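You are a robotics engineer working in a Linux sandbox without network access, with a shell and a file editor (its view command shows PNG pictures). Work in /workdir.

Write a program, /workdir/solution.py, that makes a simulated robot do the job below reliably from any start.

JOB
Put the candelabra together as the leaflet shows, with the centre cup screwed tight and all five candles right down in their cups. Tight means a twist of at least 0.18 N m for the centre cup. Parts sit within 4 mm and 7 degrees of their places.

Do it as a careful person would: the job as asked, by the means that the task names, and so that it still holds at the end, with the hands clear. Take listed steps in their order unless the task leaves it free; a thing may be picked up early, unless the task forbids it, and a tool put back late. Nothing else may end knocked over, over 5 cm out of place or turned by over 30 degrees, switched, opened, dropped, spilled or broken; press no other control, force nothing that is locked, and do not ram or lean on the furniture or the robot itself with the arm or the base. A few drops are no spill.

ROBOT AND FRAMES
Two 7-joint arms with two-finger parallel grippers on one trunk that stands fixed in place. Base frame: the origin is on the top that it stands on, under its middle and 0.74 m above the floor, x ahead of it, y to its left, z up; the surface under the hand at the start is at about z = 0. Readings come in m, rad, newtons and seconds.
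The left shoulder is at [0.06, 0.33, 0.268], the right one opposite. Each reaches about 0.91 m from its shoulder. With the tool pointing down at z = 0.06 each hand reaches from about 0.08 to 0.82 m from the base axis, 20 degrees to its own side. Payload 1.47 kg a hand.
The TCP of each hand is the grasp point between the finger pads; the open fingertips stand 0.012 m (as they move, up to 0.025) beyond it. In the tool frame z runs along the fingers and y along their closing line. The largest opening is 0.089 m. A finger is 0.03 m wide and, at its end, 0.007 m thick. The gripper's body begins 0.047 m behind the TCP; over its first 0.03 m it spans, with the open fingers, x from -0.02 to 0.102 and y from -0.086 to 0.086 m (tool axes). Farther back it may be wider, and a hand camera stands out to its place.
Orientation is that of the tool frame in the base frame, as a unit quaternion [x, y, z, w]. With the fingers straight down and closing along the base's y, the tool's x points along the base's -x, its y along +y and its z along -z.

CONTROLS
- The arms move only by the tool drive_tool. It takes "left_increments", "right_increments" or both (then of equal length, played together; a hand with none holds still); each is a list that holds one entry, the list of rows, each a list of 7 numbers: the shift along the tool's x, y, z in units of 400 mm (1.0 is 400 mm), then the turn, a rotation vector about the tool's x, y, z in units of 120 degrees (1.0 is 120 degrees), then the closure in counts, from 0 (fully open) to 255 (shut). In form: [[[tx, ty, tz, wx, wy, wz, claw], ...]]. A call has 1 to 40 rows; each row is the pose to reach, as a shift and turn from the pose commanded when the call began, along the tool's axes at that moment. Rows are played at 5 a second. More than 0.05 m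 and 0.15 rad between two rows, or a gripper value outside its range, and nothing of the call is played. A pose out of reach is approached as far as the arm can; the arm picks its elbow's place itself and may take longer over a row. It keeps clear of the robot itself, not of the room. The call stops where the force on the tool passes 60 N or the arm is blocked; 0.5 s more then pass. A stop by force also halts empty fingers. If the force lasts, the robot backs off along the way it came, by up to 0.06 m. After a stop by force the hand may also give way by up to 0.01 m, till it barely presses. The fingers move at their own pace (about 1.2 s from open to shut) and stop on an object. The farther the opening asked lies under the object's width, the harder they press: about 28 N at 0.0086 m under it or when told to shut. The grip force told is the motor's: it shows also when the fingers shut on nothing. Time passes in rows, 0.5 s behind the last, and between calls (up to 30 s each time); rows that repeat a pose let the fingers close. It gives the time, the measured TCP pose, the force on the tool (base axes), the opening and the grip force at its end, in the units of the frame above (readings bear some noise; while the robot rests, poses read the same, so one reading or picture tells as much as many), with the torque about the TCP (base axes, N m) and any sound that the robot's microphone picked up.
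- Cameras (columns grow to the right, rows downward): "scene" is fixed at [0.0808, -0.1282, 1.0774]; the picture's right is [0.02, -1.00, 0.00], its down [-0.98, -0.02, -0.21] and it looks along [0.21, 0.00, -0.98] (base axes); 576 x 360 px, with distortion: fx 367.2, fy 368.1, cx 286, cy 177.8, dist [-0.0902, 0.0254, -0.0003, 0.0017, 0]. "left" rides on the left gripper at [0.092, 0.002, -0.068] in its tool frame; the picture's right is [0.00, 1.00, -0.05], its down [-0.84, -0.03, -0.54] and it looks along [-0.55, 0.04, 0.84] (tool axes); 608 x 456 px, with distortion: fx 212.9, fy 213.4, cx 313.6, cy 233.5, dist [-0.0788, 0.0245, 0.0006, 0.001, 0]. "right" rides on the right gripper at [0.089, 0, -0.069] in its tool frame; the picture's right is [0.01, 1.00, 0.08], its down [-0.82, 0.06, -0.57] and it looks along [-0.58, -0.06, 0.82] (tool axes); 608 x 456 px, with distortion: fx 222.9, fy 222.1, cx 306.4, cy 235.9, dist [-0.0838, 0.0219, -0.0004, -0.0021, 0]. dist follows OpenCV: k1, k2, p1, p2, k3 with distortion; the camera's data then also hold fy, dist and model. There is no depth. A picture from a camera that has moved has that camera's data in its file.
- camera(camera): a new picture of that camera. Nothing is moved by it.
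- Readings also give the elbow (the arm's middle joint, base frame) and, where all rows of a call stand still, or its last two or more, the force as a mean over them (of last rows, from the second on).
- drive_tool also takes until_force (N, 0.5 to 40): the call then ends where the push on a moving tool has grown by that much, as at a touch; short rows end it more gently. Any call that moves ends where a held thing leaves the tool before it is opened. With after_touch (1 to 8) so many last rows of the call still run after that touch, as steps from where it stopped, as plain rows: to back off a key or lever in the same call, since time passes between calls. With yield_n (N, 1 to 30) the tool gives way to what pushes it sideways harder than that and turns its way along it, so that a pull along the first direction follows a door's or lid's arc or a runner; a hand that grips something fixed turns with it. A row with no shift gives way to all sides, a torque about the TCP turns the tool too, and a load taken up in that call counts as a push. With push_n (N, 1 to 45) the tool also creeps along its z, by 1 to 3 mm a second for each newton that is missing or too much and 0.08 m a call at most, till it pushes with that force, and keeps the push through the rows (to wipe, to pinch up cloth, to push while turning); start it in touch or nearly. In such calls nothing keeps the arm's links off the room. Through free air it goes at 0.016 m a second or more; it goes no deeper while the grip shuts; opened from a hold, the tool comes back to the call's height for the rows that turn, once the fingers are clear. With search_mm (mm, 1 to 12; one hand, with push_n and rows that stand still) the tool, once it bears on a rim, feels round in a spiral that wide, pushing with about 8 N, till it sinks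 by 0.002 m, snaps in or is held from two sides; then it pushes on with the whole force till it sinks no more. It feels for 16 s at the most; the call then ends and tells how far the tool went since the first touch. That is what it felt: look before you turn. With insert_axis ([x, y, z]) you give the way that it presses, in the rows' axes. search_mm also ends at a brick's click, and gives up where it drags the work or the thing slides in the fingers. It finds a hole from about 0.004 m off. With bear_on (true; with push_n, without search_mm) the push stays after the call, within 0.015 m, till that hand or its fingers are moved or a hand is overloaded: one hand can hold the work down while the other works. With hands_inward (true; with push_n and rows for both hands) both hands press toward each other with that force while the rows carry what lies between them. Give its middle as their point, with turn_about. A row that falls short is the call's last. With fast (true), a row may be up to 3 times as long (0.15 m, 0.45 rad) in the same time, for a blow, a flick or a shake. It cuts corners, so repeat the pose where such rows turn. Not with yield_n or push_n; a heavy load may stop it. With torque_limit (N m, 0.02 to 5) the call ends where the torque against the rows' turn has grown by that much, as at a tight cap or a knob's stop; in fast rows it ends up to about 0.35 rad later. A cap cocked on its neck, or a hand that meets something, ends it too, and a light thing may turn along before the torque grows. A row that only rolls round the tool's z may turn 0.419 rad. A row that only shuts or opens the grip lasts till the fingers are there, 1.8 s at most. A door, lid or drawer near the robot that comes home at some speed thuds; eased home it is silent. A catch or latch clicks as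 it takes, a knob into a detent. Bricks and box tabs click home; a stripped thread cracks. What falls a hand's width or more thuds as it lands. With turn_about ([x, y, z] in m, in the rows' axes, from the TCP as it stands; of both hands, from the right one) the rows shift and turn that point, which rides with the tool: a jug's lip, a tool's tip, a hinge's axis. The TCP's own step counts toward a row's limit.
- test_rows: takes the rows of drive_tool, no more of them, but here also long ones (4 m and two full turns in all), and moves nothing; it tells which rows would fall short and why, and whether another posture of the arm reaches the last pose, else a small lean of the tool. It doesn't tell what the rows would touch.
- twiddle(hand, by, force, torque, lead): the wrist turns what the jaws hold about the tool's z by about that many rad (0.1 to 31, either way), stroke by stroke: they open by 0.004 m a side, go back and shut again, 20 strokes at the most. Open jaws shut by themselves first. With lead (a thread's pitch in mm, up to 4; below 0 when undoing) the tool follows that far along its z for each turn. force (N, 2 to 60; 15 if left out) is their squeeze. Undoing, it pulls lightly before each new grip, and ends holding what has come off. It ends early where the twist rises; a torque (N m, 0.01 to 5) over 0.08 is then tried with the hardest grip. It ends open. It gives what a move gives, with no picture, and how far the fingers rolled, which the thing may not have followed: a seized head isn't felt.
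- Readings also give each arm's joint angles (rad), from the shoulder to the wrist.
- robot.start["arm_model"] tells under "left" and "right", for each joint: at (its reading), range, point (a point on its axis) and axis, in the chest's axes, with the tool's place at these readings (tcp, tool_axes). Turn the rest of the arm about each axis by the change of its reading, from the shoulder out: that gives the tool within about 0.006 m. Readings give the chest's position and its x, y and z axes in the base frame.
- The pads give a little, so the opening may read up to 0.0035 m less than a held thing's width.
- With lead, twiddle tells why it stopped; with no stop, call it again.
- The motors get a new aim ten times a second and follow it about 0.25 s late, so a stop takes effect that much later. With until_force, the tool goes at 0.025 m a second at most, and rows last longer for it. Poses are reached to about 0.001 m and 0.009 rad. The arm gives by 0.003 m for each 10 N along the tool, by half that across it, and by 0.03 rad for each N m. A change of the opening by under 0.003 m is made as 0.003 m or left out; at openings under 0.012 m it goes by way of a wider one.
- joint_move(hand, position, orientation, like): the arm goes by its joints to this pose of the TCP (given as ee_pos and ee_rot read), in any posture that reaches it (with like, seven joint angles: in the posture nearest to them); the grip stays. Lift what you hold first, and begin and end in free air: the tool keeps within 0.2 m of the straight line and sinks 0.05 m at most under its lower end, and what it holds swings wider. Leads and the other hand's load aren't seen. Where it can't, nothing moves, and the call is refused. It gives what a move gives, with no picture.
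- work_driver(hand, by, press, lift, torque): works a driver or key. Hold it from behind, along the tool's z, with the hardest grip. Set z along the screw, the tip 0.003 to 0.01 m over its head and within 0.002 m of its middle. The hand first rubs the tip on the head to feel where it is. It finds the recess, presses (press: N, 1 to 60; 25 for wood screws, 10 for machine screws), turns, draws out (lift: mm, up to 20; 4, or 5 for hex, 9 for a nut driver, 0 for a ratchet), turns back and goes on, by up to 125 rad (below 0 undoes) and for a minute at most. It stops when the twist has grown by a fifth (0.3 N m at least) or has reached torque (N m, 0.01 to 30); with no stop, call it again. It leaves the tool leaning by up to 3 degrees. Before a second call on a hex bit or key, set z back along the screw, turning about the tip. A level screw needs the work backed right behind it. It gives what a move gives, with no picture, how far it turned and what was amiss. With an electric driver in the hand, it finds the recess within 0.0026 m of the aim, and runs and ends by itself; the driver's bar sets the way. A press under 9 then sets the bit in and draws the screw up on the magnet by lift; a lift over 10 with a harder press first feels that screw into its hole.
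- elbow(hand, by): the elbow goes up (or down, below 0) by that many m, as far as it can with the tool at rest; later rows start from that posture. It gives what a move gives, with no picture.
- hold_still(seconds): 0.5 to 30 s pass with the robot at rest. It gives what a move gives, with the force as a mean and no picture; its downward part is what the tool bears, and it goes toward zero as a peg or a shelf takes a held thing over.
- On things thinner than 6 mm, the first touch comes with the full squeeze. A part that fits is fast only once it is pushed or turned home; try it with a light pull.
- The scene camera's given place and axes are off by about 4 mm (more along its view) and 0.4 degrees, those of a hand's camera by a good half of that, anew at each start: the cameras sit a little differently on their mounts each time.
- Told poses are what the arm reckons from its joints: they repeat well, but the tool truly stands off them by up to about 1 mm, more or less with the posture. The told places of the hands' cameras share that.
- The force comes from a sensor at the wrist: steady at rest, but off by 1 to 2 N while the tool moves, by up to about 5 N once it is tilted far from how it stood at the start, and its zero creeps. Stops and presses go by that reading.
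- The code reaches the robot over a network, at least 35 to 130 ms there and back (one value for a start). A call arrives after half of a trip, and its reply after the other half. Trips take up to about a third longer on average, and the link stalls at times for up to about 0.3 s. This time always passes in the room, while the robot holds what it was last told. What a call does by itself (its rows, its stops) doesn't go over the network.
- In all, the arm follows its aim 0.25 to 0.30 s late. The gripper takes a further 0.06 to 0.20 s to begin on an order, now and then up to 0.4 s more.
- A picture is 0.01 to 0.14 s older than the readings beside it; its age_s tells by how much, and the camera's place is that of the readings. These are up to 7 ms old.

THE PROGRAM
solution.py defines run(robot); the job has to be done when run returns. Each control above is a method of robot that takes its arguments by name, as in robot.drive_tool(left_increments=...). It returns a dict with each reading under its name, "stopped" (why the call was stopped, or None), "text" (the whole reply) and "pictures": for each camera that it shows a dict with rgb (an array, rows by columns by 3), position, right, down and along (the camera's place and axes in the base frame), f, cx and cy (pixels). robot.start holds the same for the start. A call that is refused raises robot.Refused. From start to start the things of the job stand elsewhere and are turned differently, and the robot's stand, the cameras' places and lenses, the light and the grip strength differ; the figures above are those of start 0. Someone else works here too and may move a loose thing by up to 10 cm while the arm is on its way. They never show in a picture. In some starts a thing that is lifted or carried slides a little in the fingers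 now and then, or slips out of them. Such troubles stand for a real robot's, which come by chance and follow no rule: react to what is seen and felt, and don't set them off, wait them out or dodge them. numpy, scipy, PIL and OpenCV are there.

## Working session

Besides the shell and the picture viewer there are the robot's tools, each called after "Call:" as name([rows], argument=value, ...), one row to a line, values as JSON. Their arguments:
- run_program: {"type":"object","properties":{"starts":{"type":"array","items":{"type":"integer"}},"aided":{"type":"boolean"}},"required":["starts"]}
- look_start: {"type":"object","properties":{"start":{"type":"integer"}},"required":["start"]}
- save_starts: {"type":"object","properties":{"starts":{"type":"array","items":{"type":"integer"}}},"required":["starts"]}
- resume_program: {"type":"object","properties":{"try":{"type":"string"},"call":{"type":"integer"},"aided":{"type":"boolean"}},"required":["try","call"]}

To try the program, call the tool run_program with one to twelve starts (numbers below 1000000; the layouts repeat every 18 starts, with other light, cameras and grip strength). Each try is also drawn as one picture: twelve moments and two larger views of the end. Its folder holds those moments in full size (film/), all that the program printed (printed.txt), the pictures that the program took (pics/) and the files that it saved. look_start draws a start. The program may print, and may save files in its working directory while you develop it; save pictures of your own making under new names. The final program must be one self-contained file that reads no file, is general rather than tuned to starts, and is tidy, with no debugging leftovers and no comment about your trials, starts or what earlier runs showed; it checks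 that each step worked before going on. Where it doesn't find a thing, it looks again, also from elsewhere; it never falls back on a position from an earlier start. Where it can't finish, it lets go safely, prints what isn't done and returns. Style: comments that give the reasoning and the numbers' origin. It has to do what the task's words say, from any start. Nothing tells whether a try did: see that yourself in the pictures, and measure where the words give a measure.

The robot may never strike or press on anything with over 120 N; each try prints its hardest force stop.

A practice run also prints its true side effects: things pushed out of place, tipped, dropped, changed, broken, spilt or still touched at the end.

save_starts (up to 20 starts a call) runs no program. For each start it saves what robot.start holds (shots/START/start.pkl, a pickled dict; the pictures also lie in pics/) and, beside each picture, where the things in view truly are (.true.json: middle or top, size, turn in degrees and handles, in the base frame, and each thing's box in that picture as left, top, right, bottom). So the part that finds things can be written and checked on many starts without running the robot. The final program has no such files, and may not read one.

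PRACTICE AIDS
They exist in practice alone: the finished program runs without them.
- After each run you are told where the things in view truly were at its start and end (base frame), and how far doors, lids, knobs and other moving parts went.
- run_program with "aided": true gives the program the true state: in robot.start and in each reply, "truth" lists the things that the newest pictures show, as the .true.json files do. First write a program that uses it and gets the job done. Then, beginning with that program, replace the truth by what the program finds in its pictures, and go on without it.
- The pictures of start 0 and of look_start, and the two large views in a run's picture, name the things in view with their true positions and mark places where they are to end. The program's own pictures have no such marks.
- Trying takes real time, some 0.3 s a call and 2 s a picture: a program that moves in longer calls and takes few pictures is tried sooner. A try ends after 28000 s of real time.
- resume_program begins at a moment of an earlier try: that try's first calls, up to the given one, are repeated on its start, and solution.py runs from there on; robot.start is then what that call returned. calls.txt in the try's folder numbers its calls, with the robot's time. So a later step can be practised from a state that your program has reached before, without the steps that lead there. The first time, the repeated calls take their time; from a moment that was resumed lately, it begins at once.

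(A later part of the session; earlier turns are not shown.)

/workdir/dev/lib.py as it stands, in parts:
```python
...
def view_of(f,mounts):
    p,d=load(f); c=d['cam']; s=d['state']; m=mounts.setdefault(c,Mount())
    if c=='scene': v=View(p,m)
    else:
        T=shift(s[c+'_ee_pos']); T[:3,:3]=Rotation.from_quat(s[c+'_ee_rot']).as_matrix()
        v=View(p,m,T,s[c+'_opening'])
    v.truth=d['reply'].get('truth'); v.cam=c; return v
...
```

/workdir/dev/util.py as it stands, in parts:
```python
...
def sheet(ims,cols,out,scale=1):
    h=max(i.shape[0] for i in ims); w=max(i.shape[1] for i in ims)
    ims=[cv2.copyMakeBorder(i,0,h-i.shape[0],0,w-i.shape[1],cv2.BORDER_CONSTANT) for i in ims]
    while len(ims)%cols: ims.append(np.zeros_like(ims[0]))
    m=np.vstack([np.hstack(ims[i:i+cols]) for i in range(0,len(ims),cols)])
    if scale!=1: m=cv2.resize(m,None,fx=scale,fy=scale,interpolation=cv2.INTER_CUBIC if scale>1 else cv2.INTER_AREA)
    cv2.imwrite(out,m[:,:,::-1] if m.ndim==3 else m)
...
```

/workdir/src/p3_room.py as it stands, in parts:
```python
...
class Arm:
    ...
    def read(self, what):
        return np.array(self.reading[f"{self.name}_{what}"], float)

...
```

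View /workdir/view/a.png

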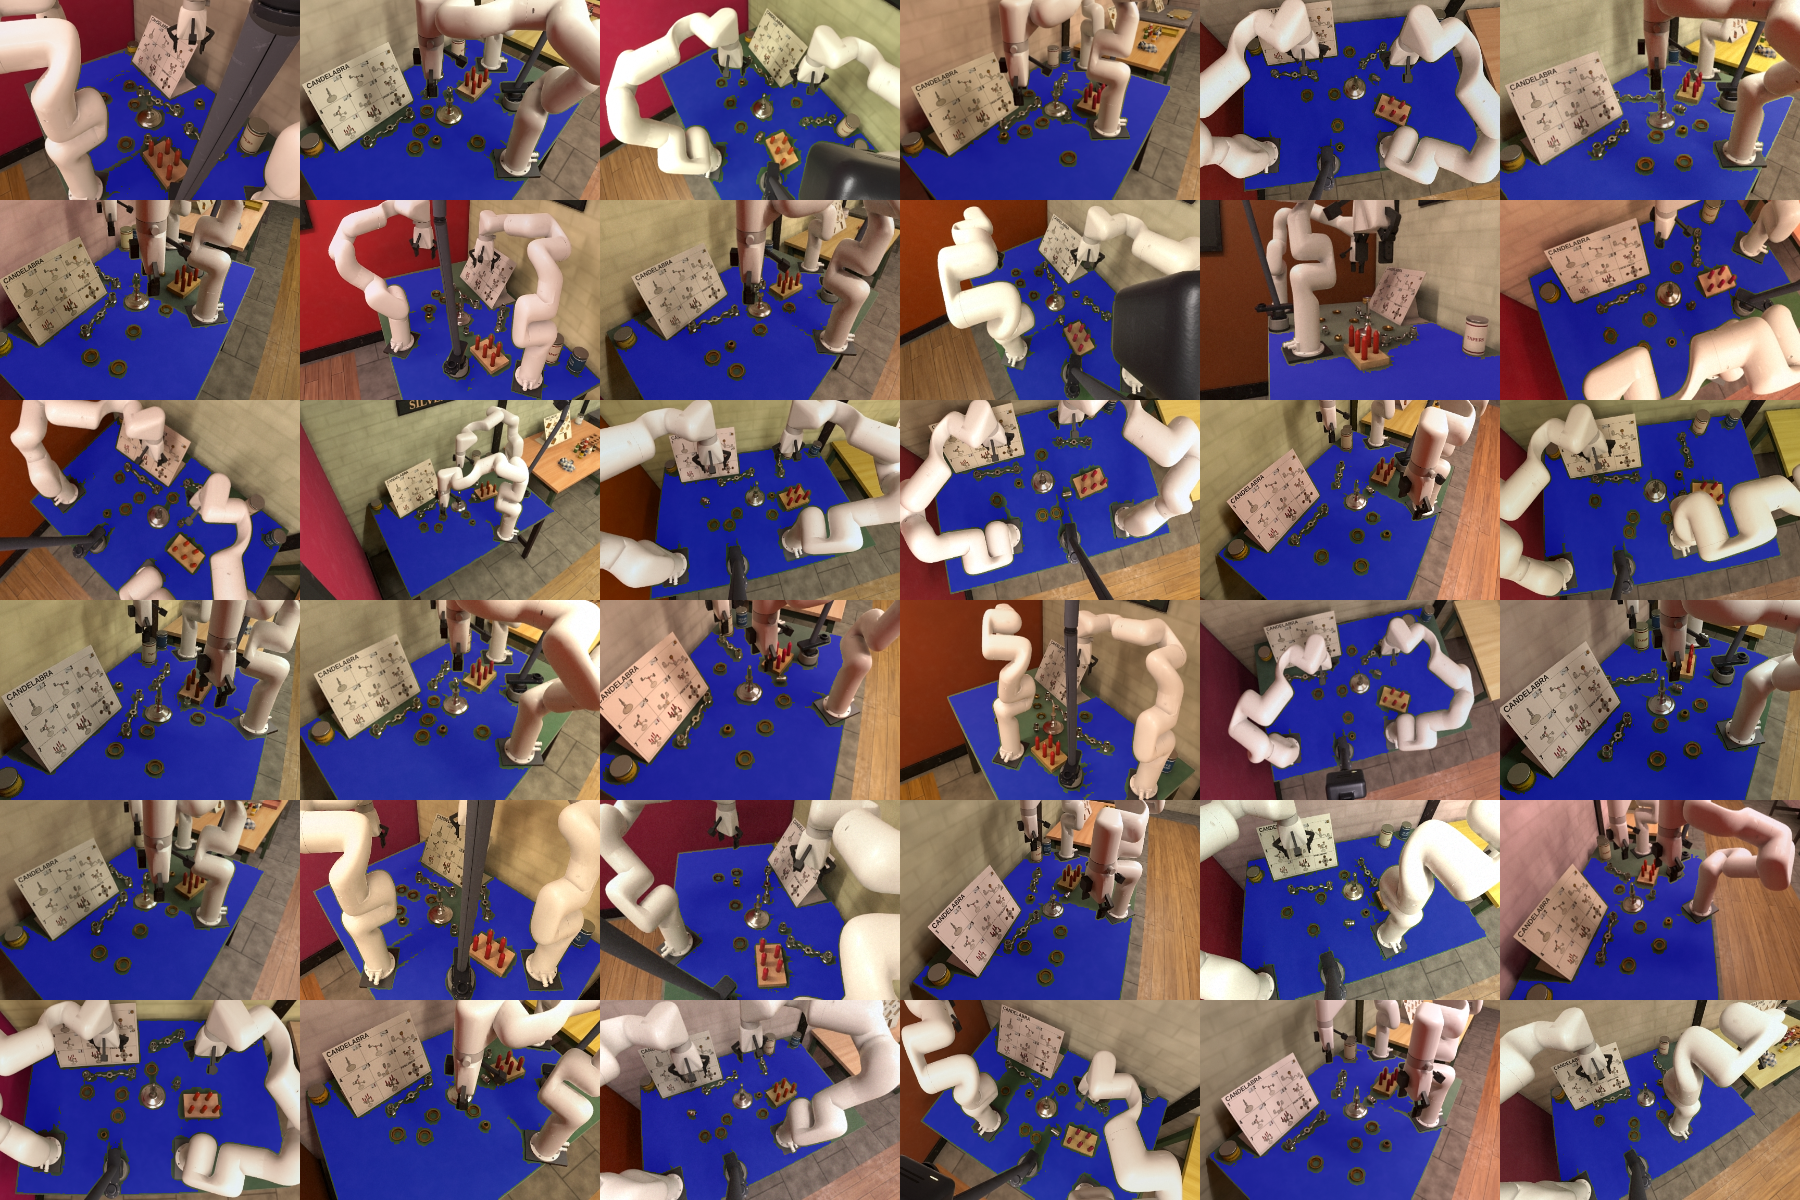

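```bash
cd /workdir && cut -c1-210 runs/006_start5/printed.txt | grep -v '^\s*$' | head -40; echo; cut -c1-190 runs/007_start5/printed.txt | grep -v '^\s*$' | head -64
```

```text
['stopped', 'text', 'time', 'left_ee_pos', 'left_ee_rot', 'left_ft_force', 'left_moment', 'left_opening', 'left_finger_force', 'left_joint angles', 'left_elbow', 'right_ee_pos', 'right_ee_rot', 'right_ft_force'
mv l [0.3236 0.0761 0.2026] err [0.2 0.1 0.2] [0.2 0.  0.1] F [0.1, 0.3, 0.4] M [-0.03, 0.01, 0.0] op 0.0439 0.0 q [ 0.04 -0.43  0.67  2.45  0.3   1.04  0.51] t 175.8  
open [('centre cup', [0.321, 0.075, 0.171], -58.0, 0), ('candelabra foot', [0.321, 0.075, 0.074], -95.0, 0)]
mv l [0.3196 0.0768 0.1981] err [-1.4  1.8 -0.6] [0.3 0.3 0.3] F [-0.2, 0.3, 0.1] M [-0.04, -0.03, 0.0] op 0.0439 0.1 q [ 0.04 -0.42  0.68  2.44  0.3   1.06  0.53] t 177.1  
mv l [0.3217 0.0752 0.1994] err [0.7 0.2 0.7] [-0.2  0.3 -0.2] F [-0.2, -0.2, 0.4] M [0.03, -0.03, 0.0] op 0.0439 0.2 q [ 0.04 -0.41  0.68  2.44  0.3   1.05  0.52] t 178.2  
twiddle l [0.321  0.0747 0.198 ]  F [-0.1, 0.7, 0.4] M [-0.1, -0.03, 0.0] op 0.0439 0.2 q [ 0.62 -0.32  0.14  2.45  0.05  1.01 -2.42] t 198.4  {'fingers rolled': 6.283, 'strokes': 3}
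right_elbow: [-0.11, -0.3412, 0.512]
chest position: [-0.0001, 0.0001, 0.2682]
chest axes: [[1.0, 0.0, 0.0], [0.0, 1.0, 0.0], [0.0, 0.0, 1.0]]
fingers rolled: 6.283
strokes: 3
tw [('centre cup', [0.321, 0.075, 0.169], -58.0, 0), ('candelabra foot', [0.321, 0.075, 0.074], -95.0, 0)]
twiddle l [0.3209 0.0747 0.1963]  F [-0.1, -0.3, 0.3] M [0.05, -0.03, 0.0] op 0.0439 0.1 q [ 0.69 -0.31  0.08  2.45  0.02  1.01 -2.39] t 227.1  {'fingers rolled': 6.283, 'strokes': 3}
right_elbow: [-0.11, -0.3412, 0.512]
chest position: [-0.0001, 0.0001, 0.2682]
chest axes: [[1.0, 0.0, 0.0], [0.0, 1.0, 0.0], [0.0, 0.0, 1.0]]
fingers rolled: 6.283
strokes: 3
tw [('centre cup', [0.321, 0.075, 0.168], -57.0, 0), ('candelabra foot', [0.321, 0.075, 0.074], -95.0, 0)]
twiddle l [0.3218 0.0746 0.1952]  F [-0.2, -0.2, 0.7] M [0.03, -0.03, -0.01] op 0.0439 0.1 q [ 0.72 -0.31  0.05  2.45  0.02  1.   -2.38] t 255.8  {'fingers rolled': 6.283, 'strokes': 3}
right_elbow: [-0.11, -0.3412, 0.512]
chest position: [-0.0001, 0.0001, 0.2682]
chest axes: [[1.0, 0.0, 0.0], [0.0, 1.0, 0.0], [0.0, 0.0, 1.0]]
fingers rolled: 6.283
strokes: 3
tw [('centre cup', [0.321, 0.075, 0.167], -57.0, 0), ('candelabra foot', [0.321, 0.075, 0.074], -95.0, 0)]
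twiddle l [0.3207 0.0748 0.1938]  F [-0.2, 0.1, 0.5] M [-0.02, -0.03, -0.01] op 0.0439 0.1 q [ 0.74 -0.31  0.04  2.46  0.01  0.99 -2.37] t 284.6  {'fingers rolled': 6.283, 'strokes': 3}
right_elbow: [-0.11, -0.3412, 0.512]
chest position: [-0.0001, 0.0001, 0.2682]
chest axes: [[1.0, 0.0, 0.0], [0.0, 1.0, 0.0], [0.0, 0.0, 1.0]]
fingers rolled: 6.283
strokes: 3
tw [('centre cup', [0.321, 0.075, 0.166], -56.0, 0), ('candelabra foot', [0.321, 0.075, 0.074], -95.0, 0)]
twiddle l [0.321  0.0746 0.1938]  F [-0.6, 0.0, 0.2] M [0.0, -0.11, -0.01] op 0.0439 0.0 q [ 0.34 -0.34  0.41  2.45  0.16  1.01  0.3 ] t 305.9 the twist at the wrist rose to the torque asked for {'fingers rolle
right_elbow: [-0.11, -0.3412, 0.512]
chest position: [-0.0001, 0.0001, 0.2682]
chest axes: [[1.0, 0.0, 0.0], [0.0, 1.0, 0.0], [0.0, 0.0, 1.0]]
fingers rolled: 0.175
strokes: 2
stopped: the twist at the wrist rose to the torque asked for

mv l [0.3212 0.0746 0.194 ] err [0. 0. 0.] [0. 0. 0.] F [-1.0, 0.0, 0.3] M [0.0, -0.14, 0.01] op 0.0284 27.8 q [ 0.34 -0.34  0.41  2.45  0.16  1.01  0.3 ] t 308.4  
turn l [0.3212 0.0746 0.194 ] err [0. 0. 0.] [-0.1  0.1  0.3] F [-0.9, -0.5, -0.1] M [0.04, -0.16, 0.25] op 0.0284 28.2 q [ 0.34 -0.34  0.4   2.45  0.16  1.01  0.3 ] t 309.5  
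turn l [0.3212 0.0746 0.194 ] err [0. 0. 0.] [ 0.1 -0.1  0. ] F [-1.1, -0.2, 0.5] M [0.02, -0.17, 0.26] op 0.0284 27.7 q [ 0.35 -0.34  0.4   2.45  0.15  1.01  0.28] t 310.7  
turn l [0.3213 0.0746 0.194 ] err [0.1 0.  0. ] [0.  0.1 0.1] F [-0.4, -0.3, 0.2] M [0.0, -0.11, 0.31] op 0.0284 27.5 q [ 0.35 -0.34  0.4   2.45  0.15  1.01  0.27] t 311.9  
turn l [0.3213 0.0746 0.1939] err [ 0.   0.  -0.1] [-0.1  0.  -0.2] F [-0.2, -0.2, 0.2] M [-0.02, -0.04, 0.31] op 0.0284 27.8 q [ 0.35 -0.34  0.4   2.45  0.15  1.01  0.25] t 313.1  
turn l [0.3213 0.0746 0.1939] err [0. 0. 0.] [-0.  -0.1  0.1] F [-0.3, -0.2, 0.6] M [-0.02, -0.05, 0.33] op 0.0284 28.5 q [ 0.35 -0.34  0.4   2.45  0.15  1.01  0.24] t 314.2  
turn l [0.3214 0.0746 0.1939] err [0.1 0.  0. ] [ 0.  -0.  -0.1] F [-0.2, -0.2, 0.6] M [-0.01, -0.07, 0.32] op 0.0284 28.0 q [ 0.36 -0.33  0.39  2.45  0.15  1.01  0.22] t 315.4  
turn l [0.3214 0.0745 0.1939] err [ 0.  -0.1  0. ] [ 0.  -0.  -0.1] F [-0.4, -0.7, 0.2] M [0.04, -0.08, 0.35] op 0.0284 27.9 q [ 0.36 -0.33  0.39  2.45  0.15  1.    0.21] t 316.6  
tight [('centre cup', [0.321, 0.075, 0.166], -79.0, 0), ('candelabra foot', [0.321, 0.075, 0.074], -95.0, 0)]
mv l [0.3214 0.0745 0.1939] err [0. 0. 0.] [-0.   0.  -0.5] F [-0.2, -0.1, 0.0] M [0.01, -0.04, -0.01] op 0.0541 0.1 q [ 0.36 -0.33  0.39  2.45  0.15  1.    0.2 ] t 318.0  
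mv l [0.321  0.0749 0.2734] err [-0.4  0.4 -0.5] [-0.  -0.1 -0. ] F [-0.8, 0.0, 0.0] M [0.01, -0.12, -0.01] op 0.0541 0.0 q [ 0.36 -0.41  0.36  2.28  0.15  1.25  0.19] t 319.0  
go l [0.2039 0.2334 0.2707] err [-0.1  0.4  0.7] [0.  0.2 0.1] F [-0.1, -0.4, 0.4] M [0.07, -0.03, 0.0] op 0.0719 0.0 q [ 0.65 -1.14 -0.04  2.7  -0.03  1.58 -0.93] t 321.4  
mv l [0.2038 0.2322 0.0444] err [-0.2 -0.8  0.7] [ 0.2  0.1 -0.2] F [-0.2, 0.7, -0.4] M [-0.08, -0.06, 0.0] op 0.0719 0.0 q [ 1.36 -1.59 -1.39  3.16 -1.39  1.59 -0.19] t 323.7  
mv l [0.2053 0.2328 0.0308] err [ 1.3 -0.2 13.1] [ 0.3 -0.   0.1] F [-0.5, 0.0, 0.1] M [0.01, -0.09, 0.0] op 0.0719 0.0 q [ 1.37 -1.78 -1.58  3.16 -1.57  1.79 -0.18] t 324.6  
shut l [0.2055 0.233  0.0307] err [ 0.2  0.2 -0.1] [0. 0. 0.] F [-0.4, -0.2, 0.2] M [0.05, -0.07, -0.01] op 0.0 20.4 q [ 1.37 -1.78 -1.58  3.16 -1.57  1.79 -0.18] t 326.4  
lifted l [0.2037 0.2337 0.27  ] err [-0.3  0.7  0. ] [-0.1  0.1  0.2] F [-0.4, 0.2, 0.1] M [-0.02, -0.06, 0.0] op 0.0 20.1 q [ 1.83 -1.52 -0.52  2.64 -0.57  1.95 -0.01] t 328.8  
go l [0.2065 0.0846 0.2705] err [ 0.1 -0.4  0.5] [ 0.2 -0.  -0.4] F [-0.1, -0.1, 0.1] M [0.02, -0.02, 0.01] op 0.0 20.6 q [ 2.61 -1.45 -0.8   2.39 -0.88  1.97 -1.18] t 331.8  
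mv l [0.2055 0.0845 0.1888] err [-0.9 -0.5  0.1] [-0.3  0.   0.2] F [-0.4, 0.0, 0.4] M [0.01, -0.06, -0.01] op 0.0 20.7 q [ 2.53 -1.58 -0.98  2.58 -1.06  1.88 -1.18] t 333.0  
mv l [0.2064 0.0854 0.1602] err [-0.   0.4 -0.5] [-0.2  0.1  0.1] F [-0.4, 1.3, -0.2] M [-0.16, -0.05, 0.0] op 0.0 19.8 q [ 2.49 -1.62 -1.06  2.64 -1.13  1.85 -1.19] t 333.8  
mv l [0.2071 0.0855 0.1614] err [0.7 0.5 0.7] [0.  0.1 0.1] F [-0.5, 0.1, 0.0] M [0.0, -0.08, 0.0] op 0.0 20.4 q [ 2.49 -1.62 -1.06  2.63 -1.13  1.85 -1.19] t 335.0  
down l [0.2074 0.0852 0.1551] err [ 1.   0.2 36.4] [0.  0.1 0.1] F [-0.7, 0.2, 1.4] M [0.03, -0.11, 0.0] op 0.0 22.0 q [ 2.48 -1.62 -1.08  2.64 -1.15  1.84 -1.2 ] t 336.6 stopped in row 5 (l
touch [('candelabra foot', [0.321, 0.075, 0.074], -95.0, 0)]
search l [0.2075 0.0877 0.1547] err [ 0.1  2.5 -0.4] [ 0.2 -0.1 -1.4] F [-2.1, -0.9, 5.5] M [-0.04, -0.04, -0.01] op 0.0 21.7 q [ 2.43 -1.54 -1.08  2.65 -1.11  1.77 -1.25] t 353.9  {'the lef
touch [('candelabra foot', [0.321, 0.075, 0.074], -95.0, 0)]
mv l [0.2073 0.0879 0.1546] err [-0.2  0.2 -0.1] [ 0.1 -0.1 -0. ] F [-0.2, -0.3, 0.2] M [0.06, -0.04, -0.01] op 0.066 0.1 q [ 2.44 -1.53 -1.08  2.65 -1.11  1.77 -1.25] t 356.1  
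mv l [0.2076 0.0861 0.269 ] err [ 1.2  1.1 -1. ] [-0.1  0.1  1.1] F [-0.5, -0.3, 0.4] M [0.05, -0.08, 0.0] op 0.066 0.0 q [ 2.53 -1.39 -0.81  2.4  -0.85  1.9  -1.21] t 357.3  
after [('candelabra foot', [0.321, 0.075, 0.074], -95.0, 0)]
go l [0.4742 0.2564 0.2697] err [ 0.2  0.4 -0.3] [-0.2  0.2  0.4] F [-0.3, 0.1, 0.3] M [-0.02, -0.06, -0.01] op 0.0719 0.0 q [ 2.03 -1.31 -1.04  2.01 -1.08  1.91 -0.52] t 360.4  
mv l [0.4744 0.256  0.0434] err [ 0.4  0.  -0.3] [-0.  -0.3 -0.2] F [-0.3, -0.6, 0.3] M [0.11, -0.05, 0.0] op 0.0719 0.0 q [ 1.92 -1.57 -1.51  2.31 -1.53  1.61 -0.49] t 362.1  
mv l [0.4743 0.2564 0.0182] err [0.3 0.4 0.5] [-0.2  0.  -0.2] F [-0.7, -0.3, 0.1] M [0.04, -0.12, 0.0] op 0.0719 0.0 q [ 1.91 -1.58 -1.58  2.31 -1.58  1.57 -0.5 ] t 363.3  
shut l [0.4743 0.2564 0.0182] err [0. 0. 0.] [ 0.4  0.1 -0. ] F [-0.6, 0.2, 0.0] M [0.04, -0.1, -0.01] op 0.0541 27.0 q [ 1.92 -1.59 -1.57  2.3  -1.59  1.59 -0.49] t 365.2  
lifted l [0.4734 0.2559 0.2703] err [-0.6 -0.1  0.3] [ 0.1 -0.1 -0.1] F [-0.4, -0.1, -0.4] M [0.02, -0.08, 0.0] op 0.0541 27.1 q [ 2.03 -1.31 -1.04  2.01 -1.09  1.91 -0.52] t 367.8  
go l [0.3284 0.1599 0.2702] err [-0.   0.2  0.2] [ 0.1 -0.1 -0.1] F [-0.5, -0.1, -0.8] M [0.02, -0.08, 0.0] op 0.0541 27.5 q [ 1.51 -0.78 -0.71  2.4  -0.48  1.41  2.53] t 372.8  
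mv l [0.3287 0.1596 0.2266] err [ 0.3 -0.1 -0.1] [-0.4  0.1  0.4] F [-0.5, -0.2, -0.2] M [0.02, -0.07, 0.0] op 0.0541 27.4 q [ 1.5  -0.77 -0.78  2.5  -0.53  1.28  2.54] t 373.8  
mv l [0.3279 0.1599 0.1981] err [-0.5  0.2 -0.6] [ 0.2  0.1 -0.3] F [-0.8, -0.6, -0.3] M [0.1, -0.13, 0.0] op 0.0541 27.1 q [ 1.51 -0.74 -0.82  2.56 -0.56  1.2   2.54] t 374.7  
mv l [0.3284 0.1592 0.1991] err [-0.  -0.5  0.4] [ 0.1  0.1 -0.2] F [-0.4, 0.1, -0.7] M [-0.01, -0.08, 0.0] op 0.0541 27.3 q [ 1.51 -0.74 -0.82  2.56 -0.56  1.21  2.54] t 375.9  
down l [0.3288 0.1596 0.1905] err [ 0.4 -0.1 33.8] [-0.  -0.   0.2] F [-0.5, -0.8, -0.1] M [0.07, -0.08, -0.01] op 0.0541 27.0 q [ 1.5  -0.73 -0.83  2.57 -0.56  1.17  2.54] t 377.8 stopped i
touch [('drip pan', [0.329, 0.16, 0.172], 40.0, 0), ('candelabra foot', [0.321, 0.075, 0.074], -95.0, 0)]
search l [0.324  0.1682 0.1684] err [ -4.8   8.6 -22.1] [-0.6 -0.4  0.9] F [-0.3, -5.5, 6.4] M [-0.04, 0.0, 0.03] op 0.0541 27.0 q [ 1.42 -0.71 -0.82  2.65 -0.56  1.08  2.52] t 391.0  {'the 
touch [('drip pan', [0.324, 0.168, 0.15], 41.0, 1), ('candelabra foot', [0.32, 0.082, 0.075], -93.0, 0)]
mv l [0.324  0.1675 0.1683] err [ 0.  -0.7 -0.1] [ 0.1  0.1 -0. ] F [-0.6, -0.2, 0.2] M [0.04, -0.09, 0.0] op 0.0663 0.1 q [ 1.42 -0.71 -0.82  2.65 -0.56  1.08  2.52] t 393.1  
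mv l [0.3275 0.1626 0.2661] err [-0.9  2.9 -3.9] [0.5 0.3 0.2] F [-1.1, -0.4, -0.1] M [0.06, -0.18, -0.01] op 0.0663 0.0 q [ 1.45 -0.75 -0.68  2.41 -0.45  1.39  2.49] t 394.3  
after [('drip pan', [0.324, 0.168, 0.15], 41.0, 0), ('candelabra foot', [0.32, 0.082, 0.074], -93.0, 0)]
go l [ 0.1976 -0.0534  0.3805] err [-0.4  0.6  0.5] [ 0.1 -0.  -0.1] F [-0.2, 0.1, -0.2] M [-0.04, -0.02, -0.01] op 0.0363 0.2 q [ 2.38 -0.42 -0.9   1.83 -0.33  1.58  0.83] t 398.2  
mv l [ 0.1983 -0.055   0.1331] err [ 0.3 -1.  -0.6] [-0.  -0.  -0.1] F [-0.4, -0.5, -0.3] M [0.07, -0.07, -0.01] op 0.0363 0.0 q [ 2.56 -0.25 -1.32  2.4  -0.33  0.84  0.78] t 400.2  
mv l [ 0.1977 -0.0546  0.0731] err [-0.3 -0.6  0.4] [-0.1 -0.1 -0.1] F [-0.5, 0.1, 0.0] M [-0.01, -0.08, 0.0] op 0.0363 0.0 q [ 3.06 -0.27 -1.85  2.45 -0.44  0.66  0.85] t 401.6  
shut l [ 0.198  -0.0545  0.0731] err [0.3 0.1 0. ] [0. 0. 0.] F [-0.6, 0.1, 0.2] M [-0.03, -0.1, 0.0] op 0.0208 27.9 q [ 3.05 -0.27 -1.85  2.45 -0.44  0.66  0.85] t 403.0  
pull l [ 0.1979 -0.0533  0.0772] err [-0.1  0.7 -0.5] [-0.1 -0.1  0.4] F [-0.8, -0.2, -0.5] M [0.03, -0.14, -0.01] op 0.0208 27.8 q [ 3.   -0.28 -1.79  2.45 -0.45  0.68  0.86] t 404.2  
lifted l [ 0.1988 -0.0553  0.3804] err [ 0.8 -1.3  0.4] [0.2 0.2 0. ] F [-0.2, -0.3, 0.0] M [0.05, -0.04, -0.01] op 0.0208 28.2 q [ 2.43 -0.44 -0.93  1.82 -0.34  1.6   0.84] t 406.9  
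go l [0.2065 0.0852 0.3796] err [ 0.1  0.2 -0.4] [ 0.  -0.2  0.1] F [-0.8, 0.0, 0.1] M [0.0, -0.12, -0.01] op 0.0208 27.8 q [ 1.91 -0.78 -0.51  2.14 -0.36  1.71  1.83] t 409.2  
mv l [0.2065 0.0851 0.2389] err [0.1 0.1 0.2] [-0.4  0.1 -0.5] F [-0.1, 0.5, 0.2] M [-0.08, -0.03, -0.01] op 0.0208 27.6 q [ 1.86 -0.87 -0.65  2.56 -0.49  1.36  1.86] t 410.6  
mv l [0.2063 0.085  0.2112] err [-0.1 -0.  -0.5] [0.2 0.  0. ] F [-0.8, 0.0, -0.2] M [0.01, -0.12, 0.0] op 0.0208 27.8 q [ 1.85 -0.84 -0.68  2.62 -0.51  1.28  1.86] t 411.4  
mv l [0.2063 0.0852 0.2124] err [-0.1  0.2  0.7] [0.2 0.  0. ] F [-0.5, -0.4, -0.1] M [0.07, -0.08, 0.0] op 0.0208 27.9 q [ 1.85 -0.84 -0.68  2.62 -0.51  1.28  1.86] t 412.6  
down l [0.2066 0.0849 0.2033] err [ 0.2 -0.1 34.6] [0.3 0.1 0. ] F [-0.2, 0.7, 0.6] M [0.04, -0.06, 0.0] op 0.0208 28.8 q [ 1.85 -0.84 -0.7   2.64 -0.53  1.26  1.87] t 414.5 stopped in row 7
touch [('red candle', [0.206, 0.085, 0.178], 23.0, 1), ('candelabra foot', [0.32, 0.082, 0.074], -93.0, 0)]
search l [0.2062 0.0866 0.1859] err [ -0.4   1.7 -17.4] [-0.6  0.   0. ] F [-0.6, 0.2, 0.9] M [0.02, -0.14, -0.01] op 0.0208 27.8 q [ 1.83 -0.83 -0.72  2.68 -0.55  1.19  1.86] t 419.1 stoppe
touch [('red candle', [0.206, 0.086, 0.161], 23.0, 0), ('candelabra foot', [0.32, 0.082, 0.074], -93.0, 0)]
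step l [0.2063 0.0865 0.1859] err [ 0.1 -0.1  1. ] [ 0.1  0.  -0. ] F [-1.1, 1.0, 3.0] M [0.05, -0.11, 0.0] op 0.0208 28.4 q [ 1.83 -0.82 -0.72  2.68 -0.55  1.19  1.86] t 420.3  
step l [0.2063 0.0864 0.1859] err [ 0.  -0.1  1. ] [0. 0. 0.] F [-1.3, 2.0, 5.3] M [0.08, -0.05, -0.01] op 0.0208 28.1 q [ 1.83 -0.82 -0.72  2.68 -0.55  1.19  1.86] t 421.5  
step l [0.2064 0.0863 0.1859] err [ 0.1 -0.1  1. ] [ 0.1  0.  -0. ] F [-1.9, 2.5, 7.6] M [0.17, -0.03, -0.01] op 0.0208 28.2 q [ 1.83 -0.82 -0.72  2.68 -0.54  1.19  1.86] t 422.6  
step l [0.2065 0.0861 0.1859] err [ 0.1 -0.2  1. ] [0. 0. 0.] F [-2.8, 4.0, 9.9] M [0.16, -0.04, -0.01] op 0.0208 27.7 q [ 1.83 -0.82 -0.72  2.68 -0.54  1.19  1.86] t 423.8  
step l [0.2064 0.0858 0.1856] err [-0.1 -0.3  0.7] [0. 0. 0.] F [-3.5, 4.5, 12.4] M [0.27, -0.03, -0.02] op 0.0208 28.0 q [ 1.83 -0.82 -0.72  2.68 -0.54  1.19  1.86] t 425.0  
step l [0.2064 0.0856 0.1856] err [ 0.  -0.2  1. ] [0. 0. 0.] F [-3.9, 5.9, 14.5] M [0.24, 0.0, -0.03] op 0.0208 27.7 q [ 1.83 -0.82 -0.72  2.68 -0.54  1.19  1.86] t 426.1  
step l [0.2065 0.0857 0.1856] err [0.1 0.1 1. ] [-0.1  0.1  0. ] F [-4.3, 4.4, 16.0] M [0.24, 0.03, -0.03] op 0.0208 28.2 q [ 1.83 -0.82 -0.72  2.68 -0.54  1.19  1.86] t 427.3  
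```

```bash
cd /workdir && cat > /tmp/a.py <<'E'
exec(open('dev/lib.py').read())
M={}; fs=['005_start5/snap_%03d_over'%i for i in(12,18,23,29)]+['007_start5/snap_%03d_over'%i for i in(9,10,24,25)]+['005_start5/snap_013_touch']
V=[view_of('runs/'+f+'.pkl',M) for f in fs]; print([round(v.tool[2,3],3) for v in V],V[0].focal)
sheet([v.rgb for v in V],3,'view/a.png')
E
python3 /tmp/a.py
```

```text
[np.float64(0.182), np.float64(0.183), np.float64(0.183), np.float64(0.206), np.float64(0.227), np.float64(0.199), np.float64(0.276), np.float64(0.25), np.float64(0.172)] [331. 330.]
```

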